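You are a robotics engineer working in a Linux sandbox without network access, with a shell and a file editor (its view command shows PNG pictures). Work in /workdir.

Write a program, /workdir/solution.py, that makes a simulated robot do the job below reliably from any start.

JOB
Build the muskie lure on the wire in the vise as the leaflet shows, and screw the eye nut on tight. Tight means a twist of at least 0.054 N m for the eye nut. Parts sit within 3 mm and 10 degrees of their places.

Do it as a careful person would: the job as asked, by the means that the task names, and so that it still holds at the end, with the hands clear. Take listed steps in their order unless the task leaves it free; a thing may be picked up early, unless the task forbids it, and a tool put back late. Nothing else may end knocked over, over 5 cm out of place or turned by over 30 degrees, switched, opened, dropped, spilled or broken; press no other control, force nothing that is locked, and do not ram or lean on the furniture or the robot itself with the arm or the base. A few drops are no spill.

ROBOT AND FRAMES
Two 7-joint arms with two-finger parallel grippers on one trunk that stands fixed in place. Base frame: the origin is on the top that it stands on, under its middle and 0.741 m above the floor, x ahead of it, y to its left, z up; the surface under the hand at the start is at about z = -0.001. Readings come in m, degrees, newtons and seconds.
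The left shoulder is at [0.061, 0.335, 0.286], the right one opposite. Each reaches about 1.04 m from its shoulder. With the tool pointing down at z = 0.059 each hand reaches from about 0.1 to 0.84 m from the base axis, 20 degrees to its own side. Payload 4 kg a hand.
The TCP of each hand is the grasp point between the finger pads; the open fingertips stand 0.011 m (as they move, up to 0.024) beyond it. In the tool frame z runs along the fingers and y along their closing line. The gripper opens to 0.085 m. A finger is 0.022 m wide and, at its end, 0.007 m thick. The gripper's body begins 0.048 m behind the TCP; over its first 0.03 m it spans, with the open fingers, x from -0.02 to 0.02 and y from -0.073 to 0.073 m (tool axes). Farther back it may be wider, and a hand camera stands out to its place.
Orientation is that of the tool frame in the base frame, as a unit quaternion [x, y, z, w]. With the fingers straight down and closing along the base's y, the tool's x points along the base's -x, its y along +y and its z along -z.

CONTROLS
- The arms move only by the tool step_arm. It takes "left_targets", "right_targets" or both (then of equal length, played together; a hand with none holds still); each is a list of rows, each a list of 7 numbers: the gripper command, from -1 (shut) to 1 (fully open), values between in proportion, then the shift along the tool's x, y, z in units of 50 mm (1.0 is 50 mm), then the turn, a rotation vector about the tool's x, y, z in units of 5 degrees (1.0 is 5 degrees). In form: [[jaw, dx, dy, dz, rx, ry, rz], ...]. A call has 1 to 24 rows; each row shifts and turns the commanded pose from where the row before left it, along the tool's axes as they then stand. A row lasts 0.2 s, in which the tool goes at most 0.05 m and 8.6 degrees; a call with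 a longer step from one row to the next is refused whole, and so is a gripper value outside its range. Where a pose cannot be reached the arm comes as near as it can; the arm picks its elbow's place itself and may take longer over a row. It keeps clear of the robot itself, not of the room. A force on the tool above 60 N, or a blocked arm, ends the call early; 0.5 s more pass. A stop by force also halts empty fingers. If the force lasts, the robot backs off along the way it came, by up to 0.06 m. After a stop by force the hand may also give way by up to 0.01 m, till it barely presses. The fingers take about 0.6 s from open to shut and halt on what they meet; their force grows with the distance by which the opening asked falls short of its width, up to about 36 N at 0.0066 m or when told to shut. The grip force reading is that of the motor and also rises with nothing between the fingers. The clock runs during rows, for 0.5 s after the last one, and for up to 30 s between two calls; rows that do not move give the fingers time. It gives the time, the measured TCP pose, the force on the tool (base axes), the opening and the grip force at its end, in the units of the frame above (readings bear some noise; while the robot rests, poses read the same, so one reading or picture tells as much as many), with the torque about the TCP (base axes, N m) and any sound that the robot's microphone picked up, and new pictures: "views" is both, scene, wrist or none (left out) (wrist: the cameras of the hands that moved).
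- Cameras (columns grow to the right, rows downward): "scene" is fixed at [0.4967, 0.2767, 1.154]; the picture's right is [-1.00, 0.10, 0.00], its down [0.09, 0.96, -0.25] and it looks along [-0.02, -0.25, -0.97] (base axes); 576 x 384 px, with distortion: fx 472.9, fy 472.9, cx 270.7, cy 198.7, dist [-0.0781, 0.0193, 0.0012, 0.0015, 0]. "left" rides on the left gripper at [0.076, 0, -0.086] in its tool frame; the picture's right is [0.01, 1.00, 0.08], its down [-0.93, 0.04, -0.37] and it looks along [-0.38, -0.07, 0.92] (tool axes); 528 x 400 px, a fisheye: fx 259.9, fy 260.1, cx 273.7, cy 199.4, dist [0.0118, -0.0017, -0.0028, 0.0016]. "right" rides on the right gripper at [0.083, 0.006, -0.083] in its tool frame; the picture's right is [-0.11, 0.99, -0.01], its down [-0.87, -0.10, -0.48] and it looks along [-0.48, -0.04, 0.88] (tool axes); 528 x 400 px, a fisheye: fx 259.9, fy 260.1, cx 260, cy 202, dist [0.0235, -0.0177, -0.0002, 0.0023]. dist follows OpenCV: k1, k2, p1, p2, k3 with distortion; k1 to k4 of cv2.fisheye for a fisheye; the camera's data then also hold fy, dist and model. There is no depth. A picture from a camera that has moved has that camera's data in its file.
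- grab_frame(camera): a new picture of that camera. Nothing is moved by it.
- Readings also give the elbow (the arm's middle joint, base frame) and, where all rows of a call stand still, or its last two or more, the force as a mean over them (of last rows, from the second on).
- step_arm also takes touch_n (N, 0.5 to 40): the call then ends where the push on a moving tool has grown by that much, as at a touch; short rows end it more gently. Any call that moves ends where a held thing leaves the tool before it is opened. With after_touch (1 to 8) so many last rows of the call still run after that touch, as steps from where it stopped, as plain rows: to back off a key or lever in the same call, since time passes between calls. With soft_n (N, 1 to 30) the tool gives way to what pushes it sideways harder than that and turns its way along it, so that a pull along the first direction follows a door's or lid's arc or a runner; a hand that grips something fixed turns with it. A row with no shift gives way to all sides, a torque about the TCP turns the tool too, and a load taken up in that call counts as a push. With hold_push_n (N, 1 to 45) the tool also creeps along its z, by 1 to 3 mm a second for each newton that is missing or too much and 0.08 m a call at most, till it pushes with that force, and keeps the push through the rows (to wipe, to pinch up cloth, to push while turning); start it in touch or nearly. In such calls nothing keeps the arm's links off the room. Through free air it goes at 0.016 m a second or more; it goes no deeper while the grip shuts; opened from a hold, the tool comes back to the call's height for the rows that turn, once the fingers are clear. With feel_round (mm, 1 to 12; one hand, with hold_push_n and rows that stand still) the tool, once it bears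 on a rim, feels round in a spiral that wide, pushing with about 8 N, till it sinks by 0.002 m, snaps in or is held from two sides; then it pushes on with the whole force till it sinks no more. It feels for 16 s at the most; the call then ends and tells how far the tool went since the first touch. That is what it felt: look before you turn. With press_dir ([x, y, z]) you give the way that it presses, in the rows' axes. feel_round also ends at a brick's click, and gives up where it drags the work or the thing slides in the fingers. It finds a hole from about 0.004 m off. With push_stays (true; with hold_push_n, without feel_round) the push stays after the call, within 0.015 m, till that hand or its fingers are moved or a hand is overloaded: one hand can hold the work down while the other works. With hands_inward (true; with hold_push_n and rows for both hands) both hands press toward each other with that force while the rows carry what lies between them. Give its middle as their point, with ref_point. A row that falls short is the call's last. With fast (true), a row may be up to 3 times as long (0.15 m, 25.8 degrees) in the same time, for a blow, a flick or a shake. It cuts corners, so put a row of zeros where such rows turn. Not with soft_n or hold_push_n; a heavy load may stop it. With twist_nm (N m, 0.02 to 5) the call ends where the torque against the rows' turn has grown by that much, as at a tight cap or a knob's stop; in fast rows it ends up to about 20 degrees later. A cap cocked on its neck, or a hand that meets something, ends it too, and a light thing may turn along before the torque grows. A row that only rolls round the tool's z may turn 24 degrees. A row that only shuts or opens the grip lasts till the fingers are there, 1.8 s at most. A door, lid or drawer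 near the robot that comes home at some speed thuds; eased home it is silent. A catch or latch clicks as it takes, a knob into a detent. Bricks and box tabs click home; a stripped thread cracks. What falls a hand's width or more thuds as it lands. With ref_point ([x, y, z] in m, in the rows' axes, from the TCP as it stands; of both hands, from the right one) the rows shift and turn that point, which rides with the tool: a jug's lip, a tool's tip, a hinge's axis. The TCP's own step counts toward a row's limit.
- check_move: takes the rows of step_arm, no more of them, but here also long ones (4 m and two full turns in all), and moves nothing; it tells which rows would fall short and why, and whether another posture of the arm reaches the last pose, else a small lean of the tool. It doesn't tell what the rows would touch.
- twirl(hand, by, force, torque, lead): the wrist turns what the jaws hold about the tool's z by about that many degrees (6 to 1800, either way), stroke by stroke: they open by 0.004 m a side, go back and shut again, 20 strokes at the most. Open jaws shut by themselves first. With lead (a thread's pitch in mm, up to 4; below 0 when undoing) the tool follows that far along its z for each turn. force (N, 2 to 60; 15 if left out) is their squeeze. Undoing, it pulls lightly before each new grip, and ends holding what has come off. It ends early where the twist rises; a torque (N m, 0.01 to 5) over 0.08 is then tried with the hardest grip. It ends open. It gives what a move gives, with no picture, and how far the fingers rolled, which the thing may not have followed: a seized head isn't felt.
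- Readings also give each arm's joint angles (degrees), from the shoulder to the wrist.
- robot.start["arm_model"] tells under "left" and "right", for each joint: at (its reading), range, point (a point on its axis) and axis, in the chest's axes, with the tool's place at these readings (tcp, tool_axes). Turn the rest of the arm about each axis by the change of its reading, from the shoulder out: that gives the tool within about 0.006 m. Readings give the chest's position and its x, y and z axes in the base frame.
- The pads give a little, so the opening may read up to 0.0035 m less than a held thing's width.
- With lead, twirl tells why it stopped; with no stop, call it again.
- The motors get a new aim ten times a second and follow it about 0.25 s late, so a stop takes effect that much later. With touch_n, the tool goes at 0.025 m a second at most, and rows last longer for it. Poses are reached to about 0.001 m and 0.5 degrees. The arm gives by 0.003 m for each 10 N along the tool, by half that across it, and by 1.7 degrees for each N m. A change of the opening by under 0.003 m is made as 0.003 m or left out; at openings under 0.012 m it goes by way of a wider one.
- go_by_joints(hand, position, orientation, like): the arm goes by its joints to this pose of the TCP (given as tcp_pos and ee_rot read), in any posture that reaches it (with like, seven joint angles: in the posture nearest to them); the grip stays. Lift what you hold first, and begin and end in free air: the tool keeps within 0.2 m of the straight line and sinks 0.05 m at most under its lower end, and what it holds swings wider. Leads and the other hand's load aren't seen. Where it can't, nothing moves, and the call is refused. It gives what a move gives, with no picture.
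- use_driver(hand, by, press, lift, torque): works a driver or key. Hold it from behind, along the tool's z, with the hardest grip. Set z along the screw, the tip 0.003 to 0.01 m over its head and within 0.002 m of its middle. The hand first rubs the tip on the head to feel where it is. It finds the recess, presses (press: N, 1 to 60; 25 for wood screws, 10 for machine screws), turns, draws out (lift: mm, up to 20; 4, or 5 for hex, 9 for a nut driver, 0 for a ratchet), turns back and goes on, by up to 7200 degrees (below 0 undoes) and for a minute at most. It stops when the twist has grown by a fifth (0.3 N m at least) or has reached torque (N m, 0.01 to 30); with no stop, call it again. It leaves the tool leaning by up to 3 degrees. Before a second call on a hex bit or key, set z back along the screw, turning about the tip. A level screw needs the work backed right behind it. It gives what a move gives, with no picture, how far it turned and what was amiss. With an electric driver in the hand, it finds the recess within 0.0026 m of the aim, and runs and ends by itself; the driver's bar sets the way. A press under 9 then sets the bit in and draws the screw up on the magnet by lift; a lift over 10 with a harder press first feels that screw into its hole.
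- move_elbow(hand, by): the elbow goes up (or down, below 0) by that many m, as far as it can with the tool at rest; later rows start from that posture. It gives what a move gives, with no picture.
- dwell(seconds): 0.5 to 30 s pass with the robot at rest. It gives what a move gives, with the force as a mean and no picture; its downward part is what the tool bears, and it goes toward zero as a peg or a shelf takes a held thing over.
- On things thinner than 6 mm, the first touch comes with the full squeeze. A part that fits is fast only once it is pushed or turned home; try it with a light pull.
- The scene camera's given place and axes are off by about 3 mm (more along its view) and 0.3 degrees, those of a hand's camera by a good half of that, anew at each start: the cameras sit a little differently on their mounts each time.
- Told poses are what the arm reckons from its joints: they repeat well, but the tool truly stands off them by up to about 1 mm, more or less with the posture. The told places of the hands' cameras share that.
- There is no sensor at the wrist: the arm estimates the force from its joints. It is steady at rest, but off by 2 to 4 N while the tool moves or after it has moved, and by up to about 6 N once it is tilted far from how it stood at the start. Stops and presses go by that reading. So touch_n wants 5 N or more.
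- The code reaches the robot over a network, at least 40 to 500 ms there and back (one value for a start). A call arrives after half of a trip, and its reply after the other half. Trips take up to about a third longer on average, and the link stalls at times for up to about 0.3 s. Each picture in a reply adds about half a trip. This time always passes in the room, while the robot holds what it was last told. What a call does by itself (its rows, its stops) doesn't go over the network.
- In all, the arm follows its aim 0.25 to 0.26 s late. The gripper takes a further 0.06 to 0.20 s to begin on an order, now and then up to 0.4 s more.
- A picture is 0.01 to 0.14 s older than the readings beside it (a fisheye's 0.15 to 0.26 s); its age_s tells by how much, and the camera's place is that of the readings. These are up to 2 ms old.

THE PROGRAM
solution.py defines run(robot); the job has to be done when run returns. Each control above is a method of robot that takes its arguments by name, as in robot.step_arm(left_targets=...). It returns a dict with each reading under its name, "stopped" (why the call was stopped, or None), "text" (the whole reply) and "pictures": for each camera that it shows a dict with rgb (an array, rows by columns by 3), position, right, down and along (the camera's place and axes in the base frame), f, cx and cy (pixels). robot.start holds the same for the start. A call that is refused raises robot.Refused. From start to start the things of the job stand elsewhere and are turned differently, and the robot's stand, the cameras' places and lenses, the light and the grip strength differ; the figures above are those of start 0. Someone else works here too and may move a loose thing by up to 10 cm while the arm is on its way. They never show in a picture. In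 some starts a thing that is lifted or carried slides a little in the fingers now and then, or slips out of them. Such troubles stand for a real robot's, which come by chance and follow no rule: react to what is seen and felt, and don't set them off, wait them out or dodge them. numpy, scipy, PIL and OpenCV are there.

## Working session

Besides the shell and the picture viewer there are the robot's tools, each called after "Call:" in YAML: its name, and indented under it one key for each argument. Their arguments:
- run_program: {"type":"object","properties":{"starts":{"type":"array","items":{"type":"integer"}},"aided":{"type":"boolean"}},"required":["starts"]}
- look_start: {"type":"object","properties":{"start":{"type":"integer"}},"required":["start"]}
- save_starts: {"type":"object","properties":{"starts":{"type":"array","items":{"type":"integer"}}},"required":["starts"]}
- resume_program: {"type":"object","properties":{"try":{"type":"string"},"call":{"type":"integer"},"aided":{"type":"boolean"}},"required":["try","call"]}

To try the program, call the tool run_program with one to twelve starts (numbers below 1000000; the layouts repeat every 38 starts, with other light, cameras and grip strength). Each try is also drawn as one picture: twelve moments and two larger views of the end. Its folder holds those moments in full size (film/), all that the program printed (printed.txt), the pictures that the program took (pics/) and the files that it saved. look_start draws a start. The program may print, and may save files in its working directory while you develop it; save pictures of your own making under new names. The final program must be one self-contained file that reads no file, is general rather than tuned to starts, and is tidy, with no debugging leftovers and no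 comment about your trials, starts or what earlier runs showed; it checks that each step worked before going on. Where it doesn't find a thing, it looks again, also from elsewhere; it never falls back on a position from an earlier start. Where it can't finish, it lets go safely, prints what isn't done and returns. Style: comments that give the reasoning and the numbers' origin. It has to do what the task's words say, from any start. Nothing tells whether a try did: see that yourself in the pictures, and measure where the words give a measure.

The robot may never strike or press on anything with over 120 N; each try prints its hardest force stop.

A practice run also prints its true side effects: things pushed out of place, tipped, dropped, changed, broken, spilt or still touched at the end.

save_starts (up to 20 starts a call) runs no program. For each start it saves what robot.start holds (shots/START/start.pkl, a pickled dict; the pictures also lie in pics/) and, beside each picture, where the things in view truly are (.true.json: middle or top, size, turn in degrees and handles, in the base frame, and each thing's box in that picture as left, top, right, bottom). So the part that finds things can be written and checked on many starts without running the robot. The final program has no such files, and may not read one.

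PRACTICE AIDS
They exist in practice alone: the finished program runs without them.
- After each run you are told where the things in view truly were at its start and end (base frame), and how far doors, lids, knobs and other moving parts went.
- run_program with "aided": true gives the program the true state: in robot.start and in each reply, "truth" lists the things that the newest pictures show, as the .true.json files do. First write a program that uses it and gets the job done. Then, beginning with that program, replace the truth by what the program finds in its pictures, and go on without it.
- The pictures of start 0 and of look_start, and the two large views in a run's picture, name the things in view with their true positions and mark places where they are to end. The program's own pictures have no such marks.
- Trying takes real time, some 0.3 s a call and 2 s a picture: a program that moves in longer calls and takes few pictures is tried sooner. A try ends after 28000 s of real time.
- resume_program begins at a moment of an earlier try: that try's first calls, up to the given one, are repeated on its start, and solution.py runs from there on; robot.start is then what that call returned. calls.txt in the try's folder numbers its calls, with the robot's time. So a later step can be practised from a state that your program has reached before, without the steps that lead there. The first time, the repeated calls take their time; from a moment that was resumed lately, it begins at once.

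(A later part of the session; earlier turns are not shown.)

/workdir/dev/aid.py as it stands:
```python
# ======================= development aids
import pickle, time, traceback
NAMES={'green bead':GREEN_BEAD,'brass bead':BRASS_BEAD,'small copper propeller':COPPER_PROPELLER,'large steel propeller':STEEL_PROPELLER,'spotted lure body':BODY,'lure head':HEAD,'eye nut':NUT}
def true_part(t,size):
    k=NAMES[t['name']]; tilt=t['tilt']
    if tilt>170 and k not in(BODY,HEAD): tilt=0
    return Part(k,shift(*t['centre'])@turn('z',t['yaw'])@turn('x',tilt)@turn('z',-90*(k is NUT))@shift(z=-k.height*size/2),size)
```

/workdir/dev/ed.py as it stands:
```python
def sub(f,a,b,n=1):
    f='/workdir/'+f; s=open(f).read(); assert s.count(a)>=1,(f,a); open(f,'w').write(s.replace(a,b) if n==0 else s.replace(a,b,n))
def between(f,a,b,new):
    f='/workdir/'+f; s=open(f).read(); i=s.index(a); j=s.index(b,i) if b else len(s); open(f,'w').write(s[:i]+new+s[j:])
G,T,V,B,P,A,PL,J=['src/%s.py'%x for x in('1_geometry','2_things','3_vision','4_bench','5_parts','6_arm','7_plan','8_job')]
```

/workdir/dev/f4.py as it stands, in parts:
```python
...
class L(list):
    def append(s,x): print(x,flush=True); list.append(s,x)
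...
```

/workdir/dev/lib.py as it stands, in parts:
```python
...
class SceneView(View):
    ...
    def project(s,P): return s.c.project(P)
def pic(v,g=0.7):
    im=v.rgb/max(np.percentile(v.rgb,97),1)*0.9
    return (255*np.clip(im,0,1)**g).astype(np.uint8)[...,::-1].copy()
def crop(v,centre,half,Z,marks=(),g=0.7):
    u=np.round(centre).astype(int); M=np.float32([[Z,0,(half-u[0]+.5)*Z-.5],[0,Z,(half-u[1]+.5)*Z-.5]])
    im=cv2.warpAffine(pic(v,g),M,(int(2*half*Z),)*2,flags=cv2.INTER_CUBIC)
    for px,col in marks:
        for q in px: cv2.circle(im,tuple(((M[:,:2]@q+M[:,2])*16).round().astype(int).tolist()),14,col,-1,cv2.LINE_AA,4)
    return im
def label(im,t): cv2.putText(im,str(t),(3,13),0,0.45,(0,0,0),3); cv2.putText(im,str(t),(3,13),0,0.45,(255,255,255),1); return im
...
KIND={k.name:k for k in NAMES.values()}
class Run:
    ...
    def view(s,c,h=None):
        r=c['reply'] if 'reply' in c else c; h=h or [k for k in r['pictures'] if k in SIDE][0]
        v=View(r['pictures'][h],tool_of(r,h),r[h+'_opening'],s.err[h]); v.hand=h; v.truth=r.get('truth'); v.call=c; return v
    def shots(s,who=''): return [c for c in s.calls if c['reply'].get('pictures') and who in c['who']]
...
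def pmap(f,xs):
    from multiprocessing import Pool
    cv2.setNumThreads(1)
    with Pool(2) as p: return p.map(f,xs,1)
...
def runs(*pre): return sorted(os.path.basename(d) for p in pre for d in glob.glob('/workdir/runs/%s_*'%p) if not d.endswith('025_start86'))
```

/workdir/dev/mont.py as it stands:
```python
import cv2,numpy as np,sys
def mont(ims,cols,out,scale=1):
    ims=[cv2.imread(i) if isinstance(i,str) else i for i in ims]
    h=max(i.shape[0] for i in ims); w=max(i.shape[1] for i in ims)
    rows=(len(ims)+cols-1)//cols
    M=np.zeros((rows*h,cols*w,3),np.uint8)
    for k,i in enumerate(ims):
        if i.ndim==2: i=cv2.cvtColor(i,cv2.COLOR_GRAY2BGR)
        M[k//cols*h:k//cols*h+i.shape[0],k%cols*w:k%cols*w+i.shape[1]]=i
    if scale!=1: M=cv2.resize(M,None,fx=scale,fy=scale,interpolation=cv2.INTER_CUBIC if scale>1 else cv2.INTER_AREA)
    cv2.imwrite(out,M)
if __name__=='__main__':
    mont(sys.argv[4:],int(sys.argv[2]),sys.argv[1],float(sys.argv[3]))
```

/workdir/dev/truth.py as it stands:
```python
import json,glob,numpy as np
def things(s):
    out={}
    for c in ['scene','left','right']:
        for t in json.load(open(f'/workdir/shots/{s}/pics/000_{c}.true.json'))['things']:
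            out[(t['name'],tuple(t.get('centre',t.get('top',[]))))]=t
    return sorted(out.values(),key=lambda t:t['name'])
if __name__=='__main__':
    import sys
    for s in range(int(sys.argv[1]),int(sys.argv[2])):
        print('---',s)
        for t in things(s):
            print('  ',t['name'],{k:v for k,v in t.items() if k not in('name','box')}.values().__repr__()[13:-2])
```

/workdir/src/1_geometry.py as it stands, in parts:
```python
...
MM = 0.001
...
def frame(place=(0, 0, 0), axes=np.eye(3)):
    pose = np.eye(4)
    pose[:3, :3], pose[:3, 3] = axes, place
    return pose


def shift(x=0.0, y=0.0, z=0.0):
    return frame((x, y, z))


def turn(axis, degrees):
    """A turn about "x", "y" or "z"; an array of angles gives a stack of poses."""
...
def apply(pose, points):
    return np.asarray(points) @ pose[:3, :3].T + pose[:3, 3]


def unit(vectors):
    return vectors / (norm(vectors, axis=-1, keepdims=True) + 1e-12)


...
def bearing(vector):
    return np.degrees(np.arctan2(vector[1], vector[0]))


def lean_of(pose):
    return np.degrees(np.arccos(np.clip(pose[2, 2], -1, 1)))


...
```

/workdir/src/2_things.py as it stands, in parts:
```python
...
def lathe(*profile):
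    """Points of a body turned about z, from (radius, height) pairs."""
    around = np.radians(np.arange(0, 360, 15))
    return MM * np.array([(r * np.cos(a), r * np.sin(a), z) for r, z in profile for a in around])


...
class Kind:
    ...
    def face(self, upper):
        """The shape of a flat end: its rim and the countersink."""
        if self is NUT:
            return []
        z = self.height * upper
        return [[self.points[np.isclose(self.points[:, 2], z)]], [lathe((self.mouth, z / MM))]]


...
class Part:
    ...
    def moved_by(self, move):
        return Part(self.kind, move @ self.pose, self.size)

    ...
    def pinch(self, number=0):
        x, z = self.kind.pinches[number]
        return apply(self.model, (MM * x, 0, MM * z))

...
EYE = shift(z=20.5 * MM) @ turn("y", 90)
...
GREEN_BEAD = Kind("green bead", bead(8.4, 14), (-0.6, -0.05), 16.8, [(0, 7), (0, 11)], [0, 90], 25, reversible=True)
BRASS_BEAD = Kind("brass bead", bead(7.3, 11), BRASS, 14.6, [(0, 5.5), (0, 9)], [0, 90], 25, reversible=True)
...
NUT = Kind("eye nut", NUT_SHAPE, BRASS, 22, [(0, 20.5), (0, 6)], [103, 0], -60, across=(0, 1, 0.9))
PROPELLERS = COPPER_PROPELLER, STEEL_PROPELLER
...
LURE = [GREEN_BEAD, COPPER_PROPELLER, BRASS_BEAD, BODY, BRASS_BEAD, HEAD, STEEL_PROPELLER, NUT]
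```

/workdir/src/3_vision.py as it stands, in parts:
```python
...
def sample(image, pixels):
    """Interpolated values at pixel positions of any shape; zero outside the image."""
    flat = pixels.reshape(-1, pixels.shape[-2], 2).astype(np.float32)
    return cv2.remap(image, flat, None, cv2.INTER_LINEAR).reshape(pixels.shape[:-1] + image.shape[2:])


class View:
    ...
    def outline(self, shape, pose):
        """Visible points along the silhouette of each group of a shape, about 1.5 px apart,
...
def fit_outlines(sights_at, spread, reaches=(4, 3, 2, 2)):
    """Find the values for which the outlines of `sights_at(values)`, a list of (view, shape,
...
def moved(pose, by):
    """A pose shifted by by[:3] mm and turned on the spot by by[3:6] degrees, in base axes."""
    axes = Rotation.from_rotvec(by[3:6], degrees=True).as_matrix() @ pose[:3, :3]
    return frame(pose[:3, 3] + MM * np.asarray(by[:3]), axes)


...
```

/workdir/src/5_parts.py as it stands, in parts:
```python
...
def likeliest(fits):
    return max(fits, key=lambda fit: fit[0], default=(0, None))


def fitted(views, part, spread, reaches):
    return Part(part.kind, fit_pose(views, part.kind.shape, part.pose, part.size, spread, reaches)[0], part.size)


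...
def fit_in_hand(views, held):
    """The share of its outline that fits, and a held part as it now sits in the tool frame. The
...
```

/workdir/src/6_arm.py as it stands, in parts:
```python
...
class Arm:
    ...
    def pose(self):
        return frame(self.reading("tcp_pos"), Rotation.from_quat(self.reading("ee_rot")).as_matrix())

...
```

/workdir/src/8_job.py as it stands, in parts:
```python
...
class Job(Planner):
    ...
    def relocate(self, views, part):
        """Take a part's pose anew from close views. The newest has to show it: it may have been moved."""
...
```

```bash
cd /workdir/dev && cat > u2.py <<'EOF'
exec(open("/workdir/dev/lib.py").read())
# in-hand nut fits (chained) vs truth
def one(name):
    R=Run(name); s=R.bench.size; out=[]; ims=[]; V=[]; held=None
    for c in R.calls:
        who=c['who'].split('/')[-1]
        if who=='pick': held=None
        if not c['reply'].get('pictures') or who not in('hover','find_tip'): continue
        h=[k for k in c['held']][0]
        if c['held'][h][0]!='eye nut': continue
        v=R.view(c); V.append(v)
        if who=='hover' and len(V)<3: continue
        held=held or Part(NUT,c['held'][h][1],s)
        sh,held=fit_in_hand(V,held); V=[]
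        t=[t for t in v.truth if 'nut' in t['name']]; P=held.moved_by(v.tool)
        if t:
            e=(P.middle-t[0]['centre'])@v.tool[:3,:3]*1e3
            out.append('%s%.0f sh%.2f lean %.1f(side %.1f) true %.1f e%s'%(who[0],c['reply']['time'],sh,lean_of(P.pose),np.degrees(np.arcsin(held.pose[1,2])),t[0]['tilt'],e.round(1)))
        ims.append(label(crop(v,v.project(P.middle),60,3,[(v.outline(NUT.shape,P.model)[1][::2],(0,0,255))]),name[-3:]+' %s%.0f'%(who[0],c['reply']['time'])))
    return name+'\n  '+'\n  '.join(out) if len(out)>2 else name+' '+' | '.join(out),ims
if __name__=='__main__':
    N=[n for n in runs('031','032') if not sys.argv[1:] or n[-3:] in sys.argv[1:]]
    r=pmap(one,N)
    for a,_ in r: print(a)
    if sys.argv[1:]: mont([i for _,x in r for i in x][:16],4,'/tmp/a.png')
EOF
python3 u2.py
```

```text
031_start100 h886 sh0.68 lean 0.0(side 0.3) true 0.0 e[-0.1  0.8  0.1] | f895 sh0.71 lean 0.3(side 0.4) true 0.0 e[0.5 0.7 0.6]
031_start128
  h1251 sh0.63 lean 2.1(side -2.4) true 4.0 e[-0.9 -0.8 -0.2]
  f1259 sh0.65 lean 1.1(side -1.6) true 0.0 e[-2.1 -0.3  1.3]
  f1268 sh0.66 lean 0.9(side -0.9) true 0.0 e[-2.2 -0.6  1.3]
  h2574 sh0.69 lean 1.8(side 1.0) true 2.0 e[-1.3 -0.7  0.3]
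  f2582 sh0.76 lean 0.6(side 0.5) true 0.0 e[-1.9 -0.3  0.6]
031_start129 h672 sh0.60 lean 0.1(side 0.1) true 1.0 e[-0.5  0.4 -0.5] | f680 sh0.63 lean 0.3(side 0.1) true 0.0 e[-1.2  0.2  0.6]
031_start130 h514 sh0.64 lean 1.9(side -1.7) true 4.0 e[-0.5 -0.5 -0.6] | f522 sh0.71 lean 0.2(side -1.7) true 0.0 e[-0.9 -0.2  0.9]
031_start131 h1033 sh0.70 lean 3.0(side 1.3) true 1.0 e[-0.8 -0.3  0.8] | f1046 sh0.63 lean 0.9(side 1.7) true 0.0 e[-0.6 -0.1  1.2]
031_start132 h883 sh0.62 lean 0.5(side -0.4) true 1.0 e[-0.   0.6  0.1] | f892 sh0.71 lean 0.4(side -0.8) true 0.0 e[-0.1  0.8  0.2]
031_start133 h934 sh0.63 lean 2.6(side -0.9) true 1.0 e[-0.1 -0.4  0.6] | f944 sh0.57 lean 1.5(side -2.0) true 0.0 e[-0.   0.4  0.8]
031_start134 h807 sh0.71 lean 1.7(side 0.7) true 1.0 e[-0.5  0.3 -0.2] | f819 sh0.71 lean 1.2(side 1.6) true 0.0 e[-1.2  0.1  0.9]
031_start135 h1244 sh0.67 lean 0.3(side 0.0) true 0.0 e[ 0.4  0.1 -0.9] | f1256 sh0.70 lean 0.3(side 0.4) true 0.0 e[ 0.6  0.5 -0. ]
031_start136
  h1026 sh0.72 lean 4.9(side -5.1) true 6.0 e[-0.5  0.   2. ]
  h1033 sh0.79 lean 0.7(side -4.9) true 2.0 e[-1.9 -0.2  3.1]
  f1041 sh0.79 lean 1.8(side -6.9) true 6.0 e[-2.1  0.4  2.4]
031_start137
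  h768 sh0.72 lean 1.8(side -1.5) true 2.0 e[-0.4 -1.3  1. ]
  f776 sh0.77 lean 0.4(side -1.7) true 2.0 e[-0.1 -1.3  1.2]
  f786 sh0.69 lean 0.8(side -1.4) true 0.0 e[-1.4 -2.1  1.5]
031_start139 h867 sh0.68 lean 0.9(side 1.2) true 2.0 e[0.3 0.4 0.5] | f879 sh0.66 lean 0.9(side 2.2) true 0.0 e[-0.2  1.  -0.3]
032_start109 h627 sh0.68 lean 2.0(side 2.1) true 1.0 e[ 0.4 -0.2  1. ] | f639 sh0.75 lean 1.0(side 3.1) true 0.0 e[-0.4  0.   1.6]
032_start140
  h1126 sh0.57 lean 0.8(side -0.1) true 10.0 e[ 0.8  1.1 -1. ]
  f1138 sh0.60 lean 0.3(side -0.2) true 11.0 e[ 1.5  1.6 -0.9]
  f1149 sh0.60 lean 0.6(side 0.2) true 11.0 e[ 0.8  1.4 -1.2]
  f1161 sh0.61 lean 0.4(side 0.6) true 10.0 e[ 1.2  0.7 -1.3]
  f1172 sh0.55 lean 1.6(side -0.9) true 10.0 e[ 2.7  0.9 -0.3]
  h1404 sh0.74 lean 3.1(side 2.9) true 6.0 e[0.5 0.9 0.7]
  f1418 sh0.77 lean 0.3(side 3.1) true 0.0 e[-0.4  0.7  1.2]
032_start141
  h537 sh0.70 lean 1.3(side -1.0) true 2.0 e[ 0.2  0.6 -0.5]
  f545 sh0.75 lean 0.1(side -0.8) true 0.0 e[-0.   0.5 -0.4]
  f554 sh0.72 lean 0.4(side -0.8) true 0.0 e[-0.5  0.5  0.4]
032_start143 
032_start144
  h727 sh0.68 lean 0.6(side -0.3) true 1.0 e[ 0.5  0.3 -0.9]
  f734 sh0.59 lean 0.5(side 0.1) true 7.0 e[ 0.8  0.4 -1. ]
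  f741 sh0.61 lean 0.6(side 0.8) true 7.0 e[ 1.2  0.4 -1.5]
  f750 sh0.67 lean 0.8(side 1.5) true 5.0 e[ 0.9  0.2 -1.8]
032_start145 h1028 sh0.75 lean 1.0(side -13.6) true 2.0 e[ 0.9 -1.3 -0.9] | f1039 sh0.79 lean 0.7(side -13.1) true 0.0 e[ 0.4 -0.9  0.6]
032_start146 h793 sh0.67 lean 0.5(side 0.6) true 1.0 e[ 0.1  0.6 -0.5] | f802 sh0.70 lean 0.2(side 0.6) true 0.0 e[ 0.2  0.1 -0.6]
032_start148 h2360 sh0.77 lean 0.4(side -0.4) true 1.0 e[ 0.5  0.2 -0.6] | f2370 sh0.81 lean 0.4(side -0.0) true 0.0 e[ 0.4 -0.1 -0.5]
032_start149 h867 sh0.71 lean 0.8(side -0.4) true 0.0 e[ 0.4 -0.  -0.1] | f879 sh0.68 lean 0.2(side -0.5) true 0.0 e[-0.  -0.7 -0.5]
032_start150 h776 sh0.68 lean 0.9(side -0.2) true 0.0 e[ 0.4  0.2 -0.3] | f786 sh0.73 lean 0.1(side -0.4) true 0.0 e[ 0.4 -0.   0.1]
032_start151 h811 sh0.65 lean 1.1(side 0.8) true 0.0 e[ 0.1 -0.1 -0.1] | f822 sh0.67 lean 0.3(side 0.9) true 2.0 e[-0.5 -0.   0.5]
032_start180
  h693 sh0.59 lean 0.9(side 0.9) true 12.0 e[-0.1  0.6  0.2]
  f701 sh0.65 lean 0.8(side 1.4) true 11.0 e[0.1 0.3 0.2]
  f710 sh0.64 lean 0.3(side 1.4) true 11.0 e[ 0.7  0.8 -0.5]
  f719 sh0.62 lean 0.3(side 1.4) true 10.0 e[-0.9  0.9 -0. ]
  f728 sh0.64 lean 0.2(side 1.4) true 10.0 e[ 0.2  1.1 -0.5]
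  f737 sh0.65 lean 0.1(side 1.5) true 10.0 e[-0.4  0.9 -0.2]
  f746 sh0.61 lean 0.3(side 1.5) true 8.0 e[ 0.   0.9 -0.4]
  f755 sh0.62 lean 0.3(side 1.7) true 8.0 e[-0.6  0.6 -0.5]
  f764 sh0.60 lean 0.5(side 1.6) true 8.0 e[-0.4  1.  -0. ]
  h1029 sh0.65 lean 1.9(side 2.3) true 7.0 e[ 1.  -1.7  0.4]
  f1041 sh0.65 lean 0.7(side 3.3) true 7.0 e[ 0.6 -1.6  1.2]
```

```bash
cd /workdir/dev && python3 - <<'EOF'
from ed import *
between(P,'def fit_in_hand','def fit_lure','''def fit_in_hand(views, held):
    """The share of its outline that fits, and a held part as it now sits in the tool frame. It is
    free to slide between the pads, and the nut's round eye also to roll. The pads hide most of
    the outline, so an end that faces the camera is fitted along with it."""
    pivot = frame(held.pinch(), held.pose[:3, :3])
    sight = unit(apply(inv(views[-1].tool), views[-1].eye) - held.middle)
    facing = held.pose[:3, 2] @ sight
    shape = held.kind.shape + held.kind.face(facing > 0) * int(abs(facing) > 0.6)
    length = sum(len(view.outline(shape, view.tool @ held.model)[0]) for view in views)
    rolls, play = ((0, 5, -5, 10, -10, 15, -15), 4) if held.kind is NUT else ((0,), 1.5)

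    def fit(slide, roll):
        start = frame(MM * slide * np.cross(sight, (0, 1, 0))) @ pivot @ turn("x", roll)

        def part_at(by):
            return held.moved_by(moved(start, by) @ inv(pivot))

        by, share = fit_outlines(lambda by: [(view, shape, view.tool @ part_at(by).model) for view in views],
                                 (1.2, 0.4, 1.2, play, 2, play), (5, 4, 3, 2))
        # It mostly stays as it was taken, and a short outline finds edges in any background.
        return share - (abs(slide) / 100 + abs(roll) / 1000) * (1 + 80 / (1 + length)), part_at(by)

    return likeliest(fit(slide, roll) for slide in (0, 2, -2, 4, -4, 7, -7, 10, -10) for roll in rolls)


''')
EOF
time python3 u2.py
```

```text
031_start100 h886 sh0.68 lean 0.3(side 0.6) true 0.0 e[-0.2  0.7  0.1] | f895 sh0.72 lean 0.8(side 0.9) true 0.0 e[0.4 0.7 0.7]
031_start128
  h1251 sh0.64 lean 3.0(side -3.5) true 4.0 e[-0.9 -0.8 -0.2]
  f1259 sh0.66 lean 0.9(side -1.9) true 0.0 e[-2.1 -0.4  1.3]
  f1268 sh0.66 lean 1.0(side -0.8) true 0.0 e[-2.3 -0.6  1.3]
  h2574 sh0.70 lean 2.3(side 1.6) true 2.0 e[-1.3 -0.7  0.3]
  f2582 sh0.76 lean 0.6(side 0.6) true 0.0 e[-1.9 -0.3  0.7]
031_start129 h672 sh0.60 lean 0.1(side 0.2) true 1.0 e[-0.5  0.4 -0.4] | f680 sh0.63 lean 0.3(side 0.1) true 0.0 e[-1.2  0.2  0.6]
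031_start130 h514 sh0.67 lean 4.0(side -3.8) true 4.0 e[-0.5 -0.5 -0.5] | f522 sh0.73 lean 1.8(side -3.3) true 0.0 e[-1.  -0.2  1.1]
031_start131 h1033 sh0.70 lean 3.0(side 1.6) true 1.0 e[-0.8 -0.3  0.9] | f1046 sh0.63 lean 1.0(side 2.1) true 0.0 e[-0.6 -0.   1.2]
031_start132 h883 sh0.62 lean 0.9(side -0.8) true 1.0 e[-0.   0.6  0.1] | f892 sh0.70 lean 0.8(side -1.2) true 0.0 e[-0.1  0.8  0.2]
031_start133 h934 sh0.64 lean 3.3(side -2.1) true 1.0 e[ 0.  -0.5  0.4] | f944 sh0.58 lean 2.9(side -3.4) true 0.0 e[0.2 0.2 0.6]
031_start134 h807 sh0.71 lean 1.7(side 0.7) true 1.0 e[-0.5  0.3 -0.2] | f819 sh0.71 lean 1.0(side 1.4) true 0.0 e[-1.2  0.1  0.8]
031_start135 h1244 sh0.68 lean 1.2(side 1.2) true 0.0 e[ 0.3  0.2 -0.6] | f1256 sh0.74 lean 1.6(side 1.8) true 0.0 e[0.3 0.5 0.4]
031_start136
  h1026 sh0.73 lean 6.2(side -6.4) true 6.0 e[-0.5 -0.1  1.9]
  h1033 sh0.79 lean 1.1(side -5.3) true 2.0 e[-1.8 -0.2  3.1]
  f1041 sh0.81 lean 2.7(side -7.8) true 6.0 e[-2.2  0.4  2.5]
031_start137
  h768 sh0.73 lean 2.2(side -2.0) true 2.0 e[-0.4 -1.3  1. ]
  f776 sh0.78 lean 1.5(side -2.8) true 2.0 e[-0.2 -1.4  1.2]
  f786 sh0.70 lean 1.2(side -1.8) true 0.0 e[-1.5 -2.2  1.5]
031_start139 h867 sh0.69 lean 1.2(side 1.4) true 2.0 e[0.3 0.4 0.5] | f879 sh0.71 lean 3.2(side 4.6) true 0.0 e[-0.3  0.8 -0.2]
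032_start109 h627 sh0.71 lean 3.3(side -3.1) true 1.0 e[0.4 0.3 0.9] | f639 sh0.74 lean 2.1(side 4.0) true 0.0 e[-0.2  0.1  1.4]
032_start140
  h1126 sh0.61 lean 7.5(side 7.6) true 10.0 e[ 0.8  0.4 -1. ]
  f1138 sh0.62 lean 8.0(side 7.7) true 11.0 e[ 1.4  0.9 -0.9]
  f1149 sh0.60 lean 8.6(side 8.3) true 11.0 e[ 0.8  0.7 -1.2]
  f1161 sh0.63 lean 7.6(side 7.7) true 10.0 e[ 1.2  0.1 -1.4]
  f1172 sh0.63 lean 12.9(side 13.5) true 10.0 e[ 2.6 -0.5 -0.2]
  h1404 sh0.75 lean 4.4(side 4.1) true 6.0 e[0.4 0.9 0.7]
  f1418 sh0.78 lean 2.7(side 5.6) true 0.0 e[-0.4  0.6  1.3]
032_start141
  h537 sh0.71 lean 2.0(side -1.7) true 2.0 e[ 0.   0.6 -0.5]
  f545 sh0.75 lean 0.0(side -0.9) true 0.0 e[-0.1  0.5 -0.3]
  f554 sh0.73 lean 0.5(side -0.8) true 0.0 e[-0.5  0.5  0.5]
032_start143 
032_start144
  h727 sh0.69 lean 0.7(side -0.7) true 1.0 e[ 0.5  0.3 -0.9]
  f734 sh0.69 lean 5.3(side 5.0) true 7.0 e[ 0.7  0.1 -0.9]
  f741 sh0.71 lean 5.2(side 5.4) true 7.0 e[ 1.1  0.2 -1.3]
  f750 sh0.69 lean 5.0(side 5.9) true 5.0 e[ 0.8 -0.1 -1.7]
032_start145 h1028 sh0.75 lean 1.4(side -14.0) true 2.0 e[ 1.  -1.3 -1. ] | f1039 sh0.79 lean 0.9(side -12.9) true 0.0 e[ 0.4 -0.9  0.5]
032_start146 h793 sh0.66 lean 1.3(side 1.4) true 1.0 e[ 0.2  0.5 -0.6] | f802 sh0.70 lean 0.5(side 0.8) true 0.0 e[ 0.2  0.1 -0.7]
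032_start148 h2360 sh0.77 lean 0.5(side -0.5) true 1.0 e[ 0.5  0.2 -0.6] | f2370 sh0.81 lean 0.5(side 0.1) true 0.0 e[ 0.4 -0.1 -0.5]
032_start149 h867 sh0.72 lean 0.8(side -0.5) true 0.0 e[ 0.4 -0.  -0.2] | f879 sh0.69 lean 0.5(side -0.9) true 0.0 e[ 0.  -0.6 -0.6]
032_start150 h776 sh0.68 lean 1.0(side -0.4) true 0.0 e[ 0.4  0.2 -0.3] | f786 sh0.73 lean 0.4(side -0.7) true 0.0 e[ 0.4 -0.   0.1]
032_start151 h811 sh0.66 lean 1.5(side 1.2) true 0.0 e[ 0.1 -0.1 -0.1] | f822 sh0.68 lean 0.4(side 1.1) true 2.0 e[-0.5 -0.   0.5]
032_start180
  h693 sh0.67 lean 14.1(side 14.1) true 12.0 e[-0.3 -0.5  0.2]
  f701 sh0.75 lean 13.4(side 14.0) true 11.0 e[-0.4 -0.7  0.4]
  f710 sh0.73 lean 12.6(side 14.0) true 11.0 e[ 0.1 -0.2 -0.2]
  f719 sh0.72 lean 12.9(side 14.5) true 10.0 e[-1.5 -0.2  0.3]
  f728 sh0.71 lean 12.1(side 13.8) true 10.0 e[-0.4  0.  -0.1]
  f737 sh0.76 lean 11.8(side 13.3) true 10.0 e[-1.1 -0.   0.3]
  f746 sh0.73 lean 10.4(side 12.0) true 8.0 e[-0.7  0.1  0.1]
  f755 sh0.72 lean 10.9(side 12.4) true 8.0 e[-1.3 -0.3  0.1]
  f764 sh0.70 lean 10.8(side 12.7) true 8.0 e[-1.1  0.1  0.6]
  h1029 sh0.72 lean 7.5(side 7.8) true 7.0 e[ 0.3 -2.   1. ]
  f1041 sh0.75 lean 7.3(side 9.8) true 7.0 e[-0.3 -1.9  2.1]
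real	0m23.471s
user	0m41.181s
sys	0m1.099s
```

```bash
cd /workdir/dev && python3 u2.py 140 139 109 133 144 >/dev/null
```

```text
(no output)
```

View /tmp/a.png

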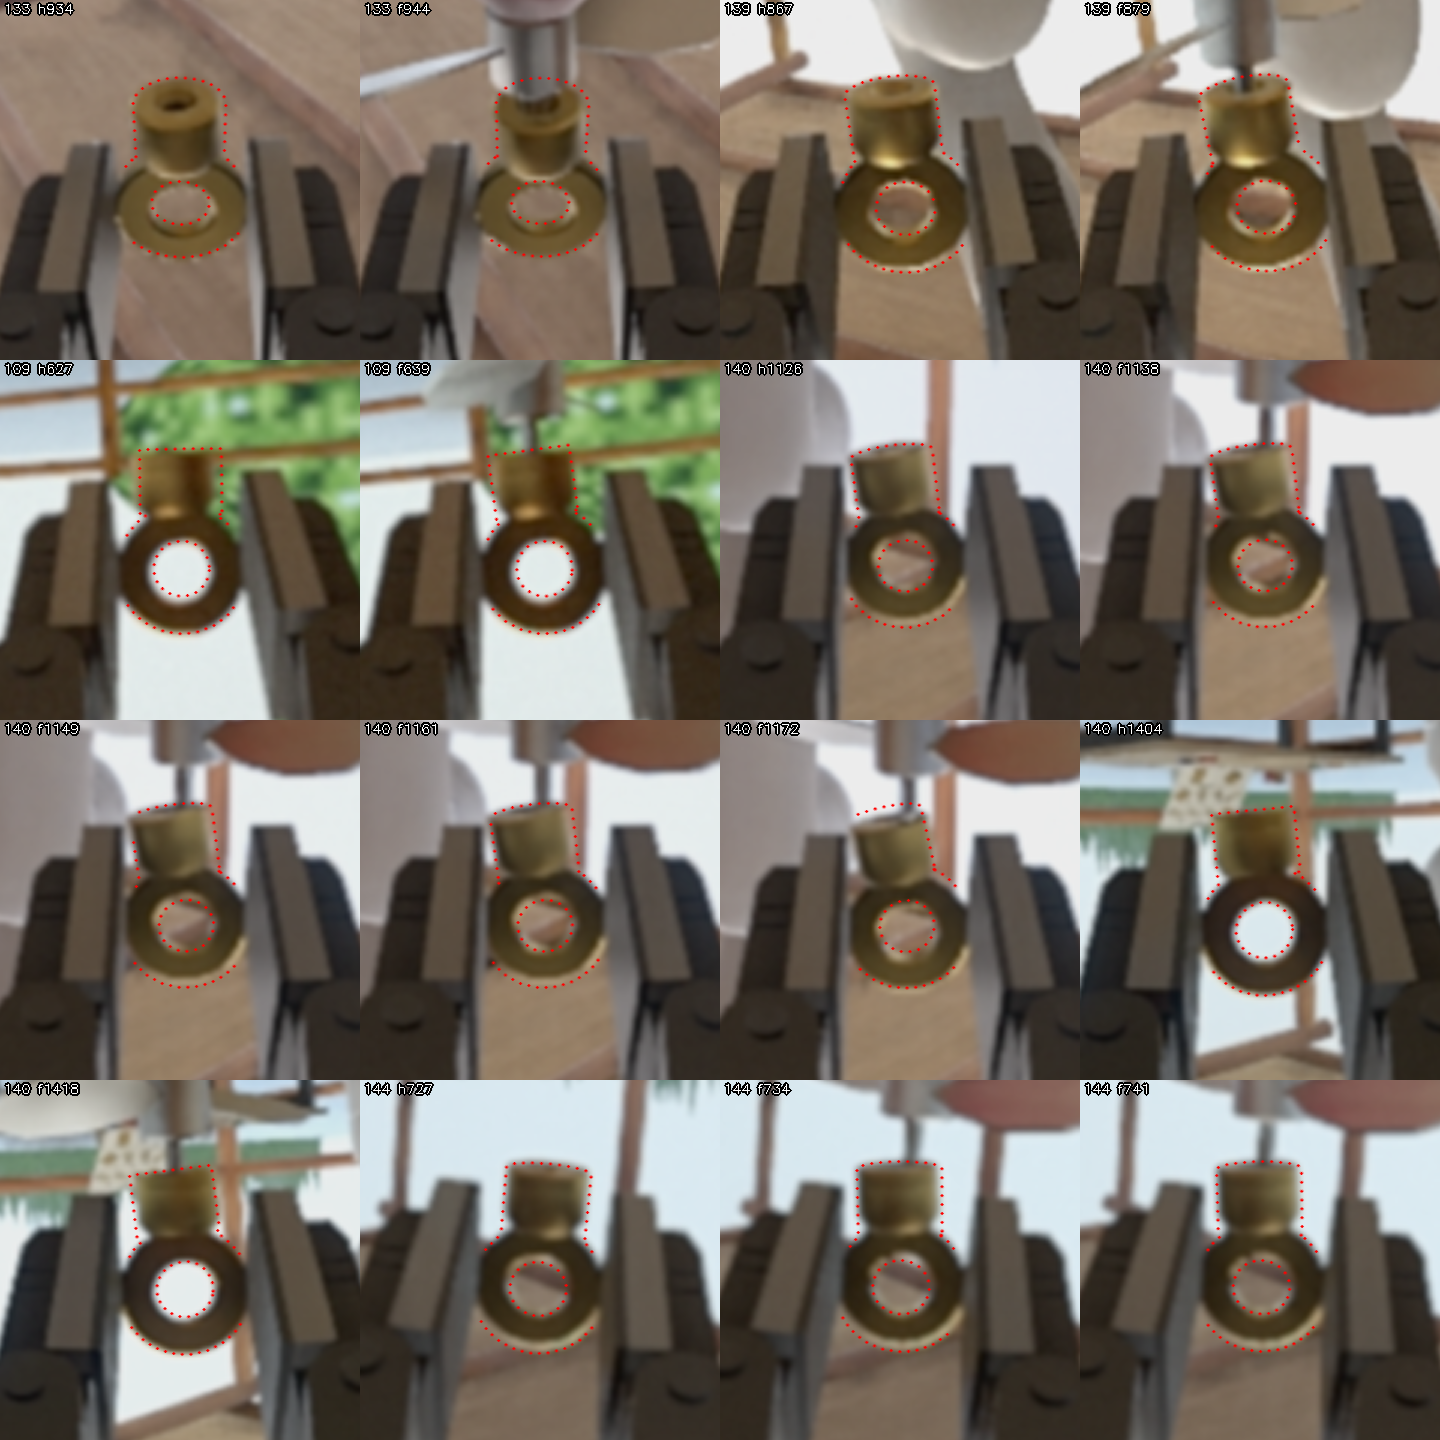

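```bash
cd /workdir/dev && cat > u3.py <<'EOF'
exec(open("/workdir/dev/lib.py").read())
# rectified nut in its own plane
def one(name):
    R=Run(name); s=R.bench.size; ims=[]; V=[]
    for c in R.shots('hover'):
        h=[k for k in c['held']][0]
        if c['held'][h][0]!='eye nut': continue
        v=R.view(c); V.append(v)
        if len(V)<3: continue
        sh,held=fit_in_hand(V,Part(NUT,c['held'][h][1],s)); V=[]
        P=held.moved_by(v.tool); f=P.pose[:3,2]@unit(v.eye-P.middle)
        y,z=np.meshgrid(np.arange(-15,15,.1),np.arange(35,-5,-.1))
        im=sample(np.float32(pic(v)),v.project(apply(P.model,MM*np.stack([0*y,y,z],-1)))).astype(np.uint8)
        for yy in range(-15,15,5):
            for zz in range(-5,35,5): cv2.circle(im,((yy+15)*10,(35-zz)*10),1,(0,0,255),-1)
        ims.append((abs(f),label(im,name[-3:]+' %.2f'%f)))
    return ims
if __name__=='__main__':
    r=sorted([i for x in pmap(one,runs('031','032')) for i in x],key=lambda a:a[0])
    print([round(a,2) for a,_ in r])
    mont([b for a,b in r[:10]],5,'/tmp/a.png')
EOF
python3 u3.py
```

```text
[np.float64(0.08), np.float64(0.09), np.float64(0.1), np.float64(0.1), np.float64(0.11), np.float64(0.11), np.float64(0.11), np.float64(0.12), np.float64(0.12), np.float64(0.12), np.float64(0.13), np.float64(0.14), np.float64(0.14), np.float64(0.14), np.float64(0.14), np.float64(0.22), np.float64(0.23), np.float64(0.24), np.float64(0.28), np.float64(0.31), np.float64(0.4), np.float64(0.42), np.float64(0.45), np.float64(0.6), np.float64(0.64), np.float64(0.66), np.float64(0.66)]
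```

View /tmp/a.png

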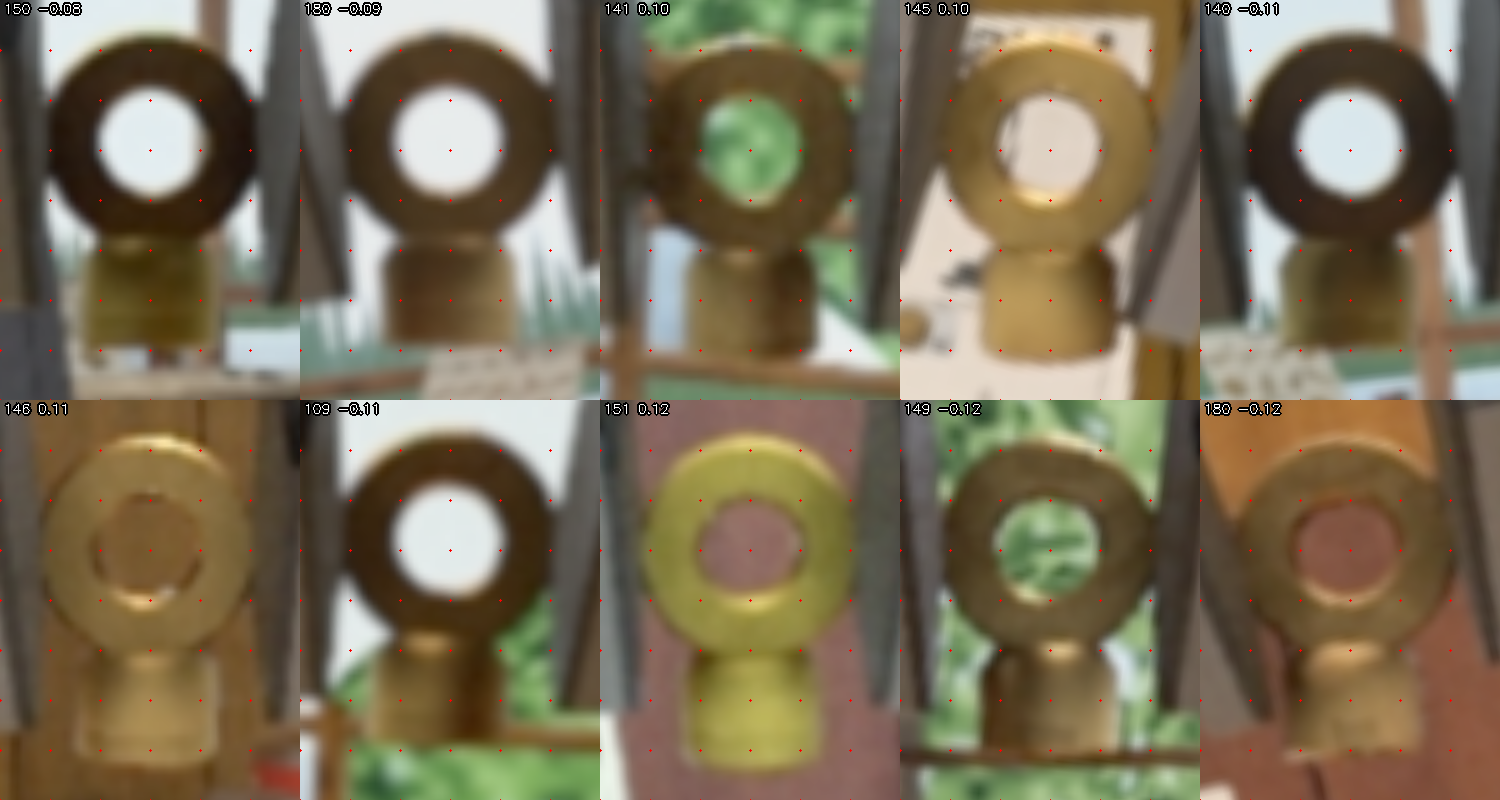

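```bash
cd /workdir/dev && cat > u4.py <<'EOF'
exec(open("/workdir/dev/lib.py").read())
D=[]
for name in runs('031','032'):
    R=Run(name); s=R.bench.size; V=[]
    for c in R.shots('hover'):
        h=[k for k in c['held']][0]
        if c['held'][h][0]!='eye nut': continue
        v=R.view(c); v.call=None; V.append(v)
        if len(V)<3: continue
        D.append((V,fit_in_hand(V,Part(NUT,c['held'][h][1],s))[1])); V=[]
    t=[t for c in R.shots() for t in c['reply'].get('truth') or [] if 'nut' in t['name']][-1]
    if name[-1]=='0': print(np.array(t['size'])/s*1e3)
def shape(p):
    r,c,r2,e,R,h=p; E=shift(z=e*MM)@turn('y',90)
    return [[lathe((r,0),(r,c),(r2,11)),apply(E,lathe((R,-2),(R,2)))],[apply(E,lathe((h,-.1),(h,.1)))]]
def score(p):
    S=shape(p); o=[]
    for V,held in D:
        pv=frame(held.pinch())
        o.append(fit_outlines(lambda by:[(v,S,v.tool@held.moved_by(moved(pv,by)@inv(pv)).model) for v in V],(1.2,.4,1.2,4,2,4),(3,2,2))[1])
    return np.mean(o)
p=np.array([7,9,5,20.5,11,5.0]); print(score([7,10.9,7,20.5,11,4.8]),score(p))
for it in range(2):
    for i,d in enumerate([.15,.6,.6,.25,.15,.2]):
        Q=[p+np.eye(6)[i]*d*k for k in(-3,-2,-1,0,1,2)]; r=pmap(score,Q); p=Q[int(np.argmax(r))]; print(i,np.round(r,3),p)
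EOF
python3 u4.py
```

```text
[21.6948 14.4632 32.0256]
[21.5628 14.0158 31.2661]
[21.9885 13.6119 31.4121]
[21.838  14.5587 31.1971]
[21.9653 14.3252 31.5155]
0.7094635114697299 0.734325850717628
0 [0.743 0.745 0.743 0.734 0.722 0.709] [ 6.7  9.   5.  20.5 11.   5. ]
1 [0.741 0.745 0.747 0.745 0.74  0.733] [ 6.7  8.4  5.  20.5 11.   5. ]
2 [0.737 0.741 0.745 0.747 0.746 0.74 ] [ 6.7  8.4  5.  20.5 11.   5. ]
3 [0.73  0.74  0.746 0.747 0.743 0.735] [ 6.7  8.4  5.  20.5 11.   5. ]
4 [0.749 0.755 0.753 0.747 0.734 0.718] [ 6.7  8.4  5.  20.5 10.7  5. ]
5 [0.708 0.726 0.744 0.755 0.76  0.755] [ 6.7  8.4  5.  20.5 10.7  5.2]
0 [0.738 0.749 0.757 0.76  0.759 0.751] [ 6.7  8.4  5.  20.5 10.7  5.2]
1 [0.748 0.755 0.759 0.76  0.758 0.753] [ 6.7  8.4  5.  20.5 10.7  5.2]
2 [0.75  0.755 0.758 0.76  0.758 0.75 ] [ 6.7  8.4  5.  20.5 10.7  5.2]
3 [0.751 0.76  0.762 0.76  0.755 0.743] [ 6.7   8.4   5.   20.25 10.7   5.2 ]
4 [0.746 0.759 0.763 0.762 0.757 0.75 ] [ 6.7   8.4   5.   20.25 10.55  5.2 ]
5 [0.725 0.741 0.757 0.763 0.756 0.736] [ 6.7   8.4   5.   20.25 10.55  5.2 ]
```

```bash
cd /workdir/dev && python3 - <<'EOF'
from ed import *
between(T,'NUT_SHAPE = ','NUT_MOUTH =','''NUT_SHAPE = [[lathe((6.8, 0), (6.8, 8.5), (5, 11)), apply(EYE, lathe((10.7, -2), (10.7, 2)))],
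             [apply(EYE, lathe((5.2, -0.1), (5.2, 0.1)))]]   # the second group is its hole
''')
EOF
python3 u2.py | grep -v "f7[1-6].*true 1[01]\|f7[1-6].*true 8"; cat t5.py
```

```text
031_start100 h886 sh0.74 lean 0.8(side 1.1) true 0.0 e[-0.1  0.5  0.4] | f895 sh0.75 lean 0.9(side 0.9) true 0.0 e[0.3 0.4 1.1]
031_start128
  h1251 sh0.60 lean 3.7(side -4.4) true 4.0 e[-0.5 -0.9 -0.6]
  f1259 sh0.62 lean 0.3(side -2.4) true 0.0 e[-1.5 -0.5  0.7]
  f1268 sh0.63 lean 0.4(side -1.3) true 0.0 e[-1.6 -0.7  0.6]
  h2574 sh0.80 lean 2.5(side 1.8) true 2.0 e[-0.7 -0.7 -0.3]
  f2582 sh0.85 lean 0.5(side 0.8) true 0.0 e[-1.2 -0.3 -0.2]
031_start129 h672 sh0.61 lean 0.5(side 0.8) true 1.0 e[-0.4  0.6 -0.7] | f680 sh0.63 lean 0.2(side 0.2) true 0.0 e[-1.   0.4  0.2]
031_start130 h514 sh0.80 lean 4.1(side -3.8) true 4.0 e[-0.6 -0.5  0.7] | f522 sh0.89 lean 0.9(side -2.3) true 0.0 e[-1.4  0.   2.3]
031_start131 h1033 sh0.72 lean 2.7(side 1.2) true 1.0 e[-0.5 -0.4  0.3] | f1046 sh0.66 lean 0.5(side 1.4) true 0.0 e[-0.1 -0.2  0.6]
031_start132 h883 sh0.68 lean 1.1(side -1.1) true 1.0 e[0.2 0.3 0.1] | f892 sh0.70 lean 1.6(side -2.0) true 0.0 e[0.2 0.5 0.2]
031_start133 h934 sh0.67 lean 2.5(side 1.9) true 1.0 e[ 0.2 -0.6  0.4] | f944 sh0.59 lean 2.2(side -2.7) true 0.0 e[0.3 0.5 0.4]
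031_start134 h807 sh0.73 lean 1.7(side 0.6) true 1.0 e[-0.2  0.3 -0.6] | f819 sh0.69 lean 1.5(side 2.0) true 0.0 e[-0.9  0.3  0.2]
031_start135 h1244 sh0.76 lean 0.7(side 0.0) true 0.0 e[ 0.6 -0.2 -1. ] | f1256 sh0.78 lean 0.7(side 0.3) true 0.0 e[ 0.8  0.2 -0.3]
031_start136
  h1026 sh0.82 lean 5.3(side -5.5) true 6.0 e[0.1 0.  0.9]
  h1033 sh0.84 lean 0.3(side -5.4) true 2.0 e[-1.  -0.3  1.8]
  f1041 sh0.91 lean 2.8(side -7.9) true 6.0 e[-1.2  0.3  1.1]
031_start137
  h768 sh0.71 lean 1.9(side -1.9) true 2.0 e[ 0.1 -1.3  0.5]
  f776 sh0.77 lean 0.7(side -2.1) true 2.0 e[ 0.5 -1.3  0.6]
  f786 sh0.70 lean 0.4(side -1.6) true 0.0 e[-0.6 -2.1  0.8]
031_start139 h867 sh0.79 lean 1.3(side -0.7) true 2.0 e[ 0.7  0.1 -0.2] | f879 sh0.82 lean 1.2(side 2.2) true 0.0 e[ 0.3  0.4 -1.1]
032_start109 h627 sh0.84 lean 1.8(side 1.9) true 1.0 e[ 0.5 -0.3  0.5] | f639 sh0.89 lean 0.5(side 2.5) true 0.0 e[-0.  0.  1.]
032_start140
  h1126 sh0.77 lean 7.6(side 7.7) true 10.0 e[0.2 0.4 1.1]
  f1138 sh0.75 lean 8.2(side 7.9) true 11.0 e[0.4 0.9 1.7]
  f1149 sh0.76 lean 13.3(side 13.0) true 11.0 e[-0.7  0.2  2. ]
  f1161 sh0.79 lean 12.5(side 12.6) true 10.0 e[-0.6 -0.3  2.2]
  f1172 sh0.78 lean 11.0(side 11.6) true 10.0 e[-0.3 -0.3  2.5]
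  h1404 sh0.87 lean 5.9(side 5.6) true 6.0 e[0.6 0.7 0.4]
  f1418 sh0.92 lean 1.1(side 3.9) true 0.0 e[-0.1  0.6  0.9]
032_start141
  h537 sh0.79 lean 2.5(side -2.2) true 2.0 e[ 0.5  0.6 -0.1]
  f545 sh0.80 lean 0.6(side -1.4) true 0.0 e[0.1 0.4 0.3]
  f554 sh0.80 lean 0.4(side -1.3) true 0.0 e[-0.3  0.5  1.2]
032_start143 
032_start144
  h727 sh0.79 lean 1.0(side -1.1) true 1.0 e[-0.   0.2  1.4]
  f734 sh0.76 lean 6.6(side 6.2) true 7.0 e[-0.1 -0.1  1.9]
  f741 sh0.81 lean 6.7(side 6.7) true 7.0 e[-0.1 -0.1  2. ]
  f750 sh0.83 lean 4.8(side 5.1) true 5.0 e[-0.8 -0.   2.3]
032_start145 h1028 sh0.81 lean 1.1(side -13.7) true 2.0 e[ 0.8 -1.2  0. ] | f1039 sh0.84 lean 0.7(side -13.1) true 0.0 e[ 0.2 -0.9  1.3]
032_start146 h793 sh0.75 lean 1.4(side 1.4) true 1.0 e[ 0.3  0.8 -0.5] | f802 sh0.76 lean 1.0(side 1.3) true 0.0 e[ 0.3  0.5 -0.6]
032_start148 h2360 sh0.71 lean 0.9(side -0.3) true 1.0 e[ 0.7  0.2 -1.2] | f2370 sh0.74 lean 1.0(side -0.1) true 0.0 e[ 0.6 -0.1 -1.1]
032_start149 h867 sh0.79 lean 0.9(side -1.0) true 0.0 e[ 1.3 -0.2 -0.3] | f879 sh0.79 lean 0.3(side -0.2) true 0.0 e[ 0.9 -1.  -0.6]
032_start150 h776 sh0.79 lean 1.2(side 1.2) true 0.0 e[ 0.5  0.1 -0.5] | f786 sh0.86 lean 0.1(side -0.4) true 0.0 e[ 0.7  0.2 -0. ]
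032_start151 h811 sh0.67 lean 0.8(side 0.5) true 0.0 e[ 0.4  0.1 -0.7] | f822 sh0.70 lean 0.3(side 0.9) true 2.0 e[-0.  -0.1 -0.1]
032_start180
  h693 sh0.70 lean 12.8(side 12.8) true 12.0 e[ 0.8 -0.8  0.7]
  f701 sh0.76 lean 12.6(side 13.2) true 11.0 e[ 0.9 -1.   0.9]
  h1029 sh0.92 lean 6.9(side 7.5) true 7.0 e[ 0.6 -2.   0.5]
  f1041 sh0.89 lean 7.0(side 9.8) true 7.0 e[ 0.3 -1.8  1.5]
exec(open("/workdir/dev/lib.py").read())
R=Run(sys.argv[1]); t0,t1=map(float,sys.argv[2:4]); key=sys.argv[4]
for c in R.shots('approach'):
    if t0<c['reply']['time']<t1:
        n=R.calls[c['n']]; v=R.view(c); t=[t for t in v.truth if key in t['name']]
        f=lambda T:(T[:3,3].round(4).tolist(),round(lean_of(T),1),round(bearing(T[:3,0])))
        print(c['reply']['time'],f(c['wanted'][1]),f(n['wanted'][1]),t and (t[0]['centre'],t[0]['tilt']))
```

```bash
cd /workdir/dev && cat > u5.py <<'EOF'
exec(open("/workdir/dev/lib.py").read())
# chained relocate + pick fits vs truth
class J(Job):
    def __init__(s): pass
def one(name):
    R=Run(name); s=R.bench.size; out=[]; ims=[]; j=J(); j.bench=R.bench; V=[]
    for c in R.calls:
        who=c['who'].split('/')[-1]
        if c['control']=='go_by_joints' : V=[]
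        if not c['reply'].get('pictures') or who not in('approach','pick'): continue
        k=KIND[c['wanted'][0]]
        if sys.argv[1] not in k.name: continue
        v=R.view(c)
        if who=='approach':
            if len(V)!=1: V=[]; P=Part(k,c['wanted'][1].copy(),s)
            V.append(v)
            try: j.relocate(V,P)
            except Trouble: V=[]
            continue
        P.pose[2,3]=c['wanted'][1][2,3]
        P=fitted([v],P,(1.2,1.2,.3,0,0,3,0),(4,3,2))
        T=[true_part(t,s) for t in v.truth if NAMES.get(t['name']) is k]
        if not T: continue
        Q=min(T,key=lambda q:norm(q.middle-P.middle)); w=lambda a:(a+90)%180-90
        e=(P.middle-Q.middle)*1e3; y=w(bearing(P.pose[:3,1])-bearing(Q.pose[:3,1]))*k.is_flat
        out.append((name[-3:],c['reply']['time'],norm(e[:2]),y))
        if abs(y)>3.5 or norm(e[:2])>2.5: ims+=[label(crop(u,u.project(P.middle),45,4,[(u.outline(k.shape,P.model)[1][::2],(0,0,255))]),name[-3:]+' %.0f %.1f %.1f'%(c['reply']['time'],norm(e[:2]),y)) for u in V+[v]]
        V=[]
    return out,ims
if __name__=='__main__':
    r=pmap(one,runs(*(sys.argv[2:] or ['031','032']))); o=[x for a,_ in r for x in a]
    print(len(o),'rms xy %.2f yaw %.2f'%tuple(np.sqrt(np.mean(np.array([x[2:] for x in o])**2,0))),[(a,round(b),round(float(c),1),round(float(d),1)) for a,b,c,d in o if c>2 or abs(d)>3])
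    I=[i for _,x in r for i in x]
    if I: mont(I[:12],3,'/tmp/a.png')
EOF
python3 u5.py nut
```

```text
44 rms xy 1.02 yaw 1.01 [('128', 837, 2.2, -0.2), ('133', 354, 1.3, -4.3)]
```

```bash
cd /workdir/dev && for k in bead prop body head; do python3 u5.py $k; cp /tmp/a.png /tmp/a_$k.png; done
```

```text
79 rms xy 1.06 yaw 0.00 [('128', 143, 2.6, -0.0), ('128', 484, 3.1, 0.0), ('145', 557, 2.0, 0.0)]
81 rms xy 0.97 yaw 0.70 [('100', 749, 2.0, -0.4), ('137', 376, 2.0, 0.4), ('140', 1030, 2.2, 0.5)]
24 rms xy 1.08 yaw 0.00 [('128', 414, 2.3, -0.0), ('134', 498, 2.8, -0.0)]
31 rms xy 0.91 yaw 0.00 [('134', 644, 2.0, 0.0)]
```

```bash
cd /workdir/dev && cat > u6.py <<'EOF'
exec(open("/workdir/dev/lib.py").read())
ims=[]
for name in runs('031','032')[::4]:
    R=Run(name); s=R.bench.size; seen=set()
    for c in R.shots('pick'):
        k=KIND[c['wanted'][0]]
        if k in seen or k not in (GREEN_BEAD,BRASS_BEAD,*PROPELLERS): continue
        seen.add(k); v=R.view(c); P=fitted([v],Part(k,c['wanted'][1],s),(1.2,1.2,.3,0,0,3,0),(4,3,2))
        ims.append((LURE.index(k),label(crop(v,v.project(P.middle),*((30,4) if k not in PROPELLERS else (60,2)),[(v.outline(k.shape,P.model)[1][::3],(0,0,255))]),name[-3:])))
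mont([b for a,b in sorted(ims,key=lambda a:a[0])],6,'/tmp/a.png')
EOF
python3 u6.py
```

```text
(no output)
```

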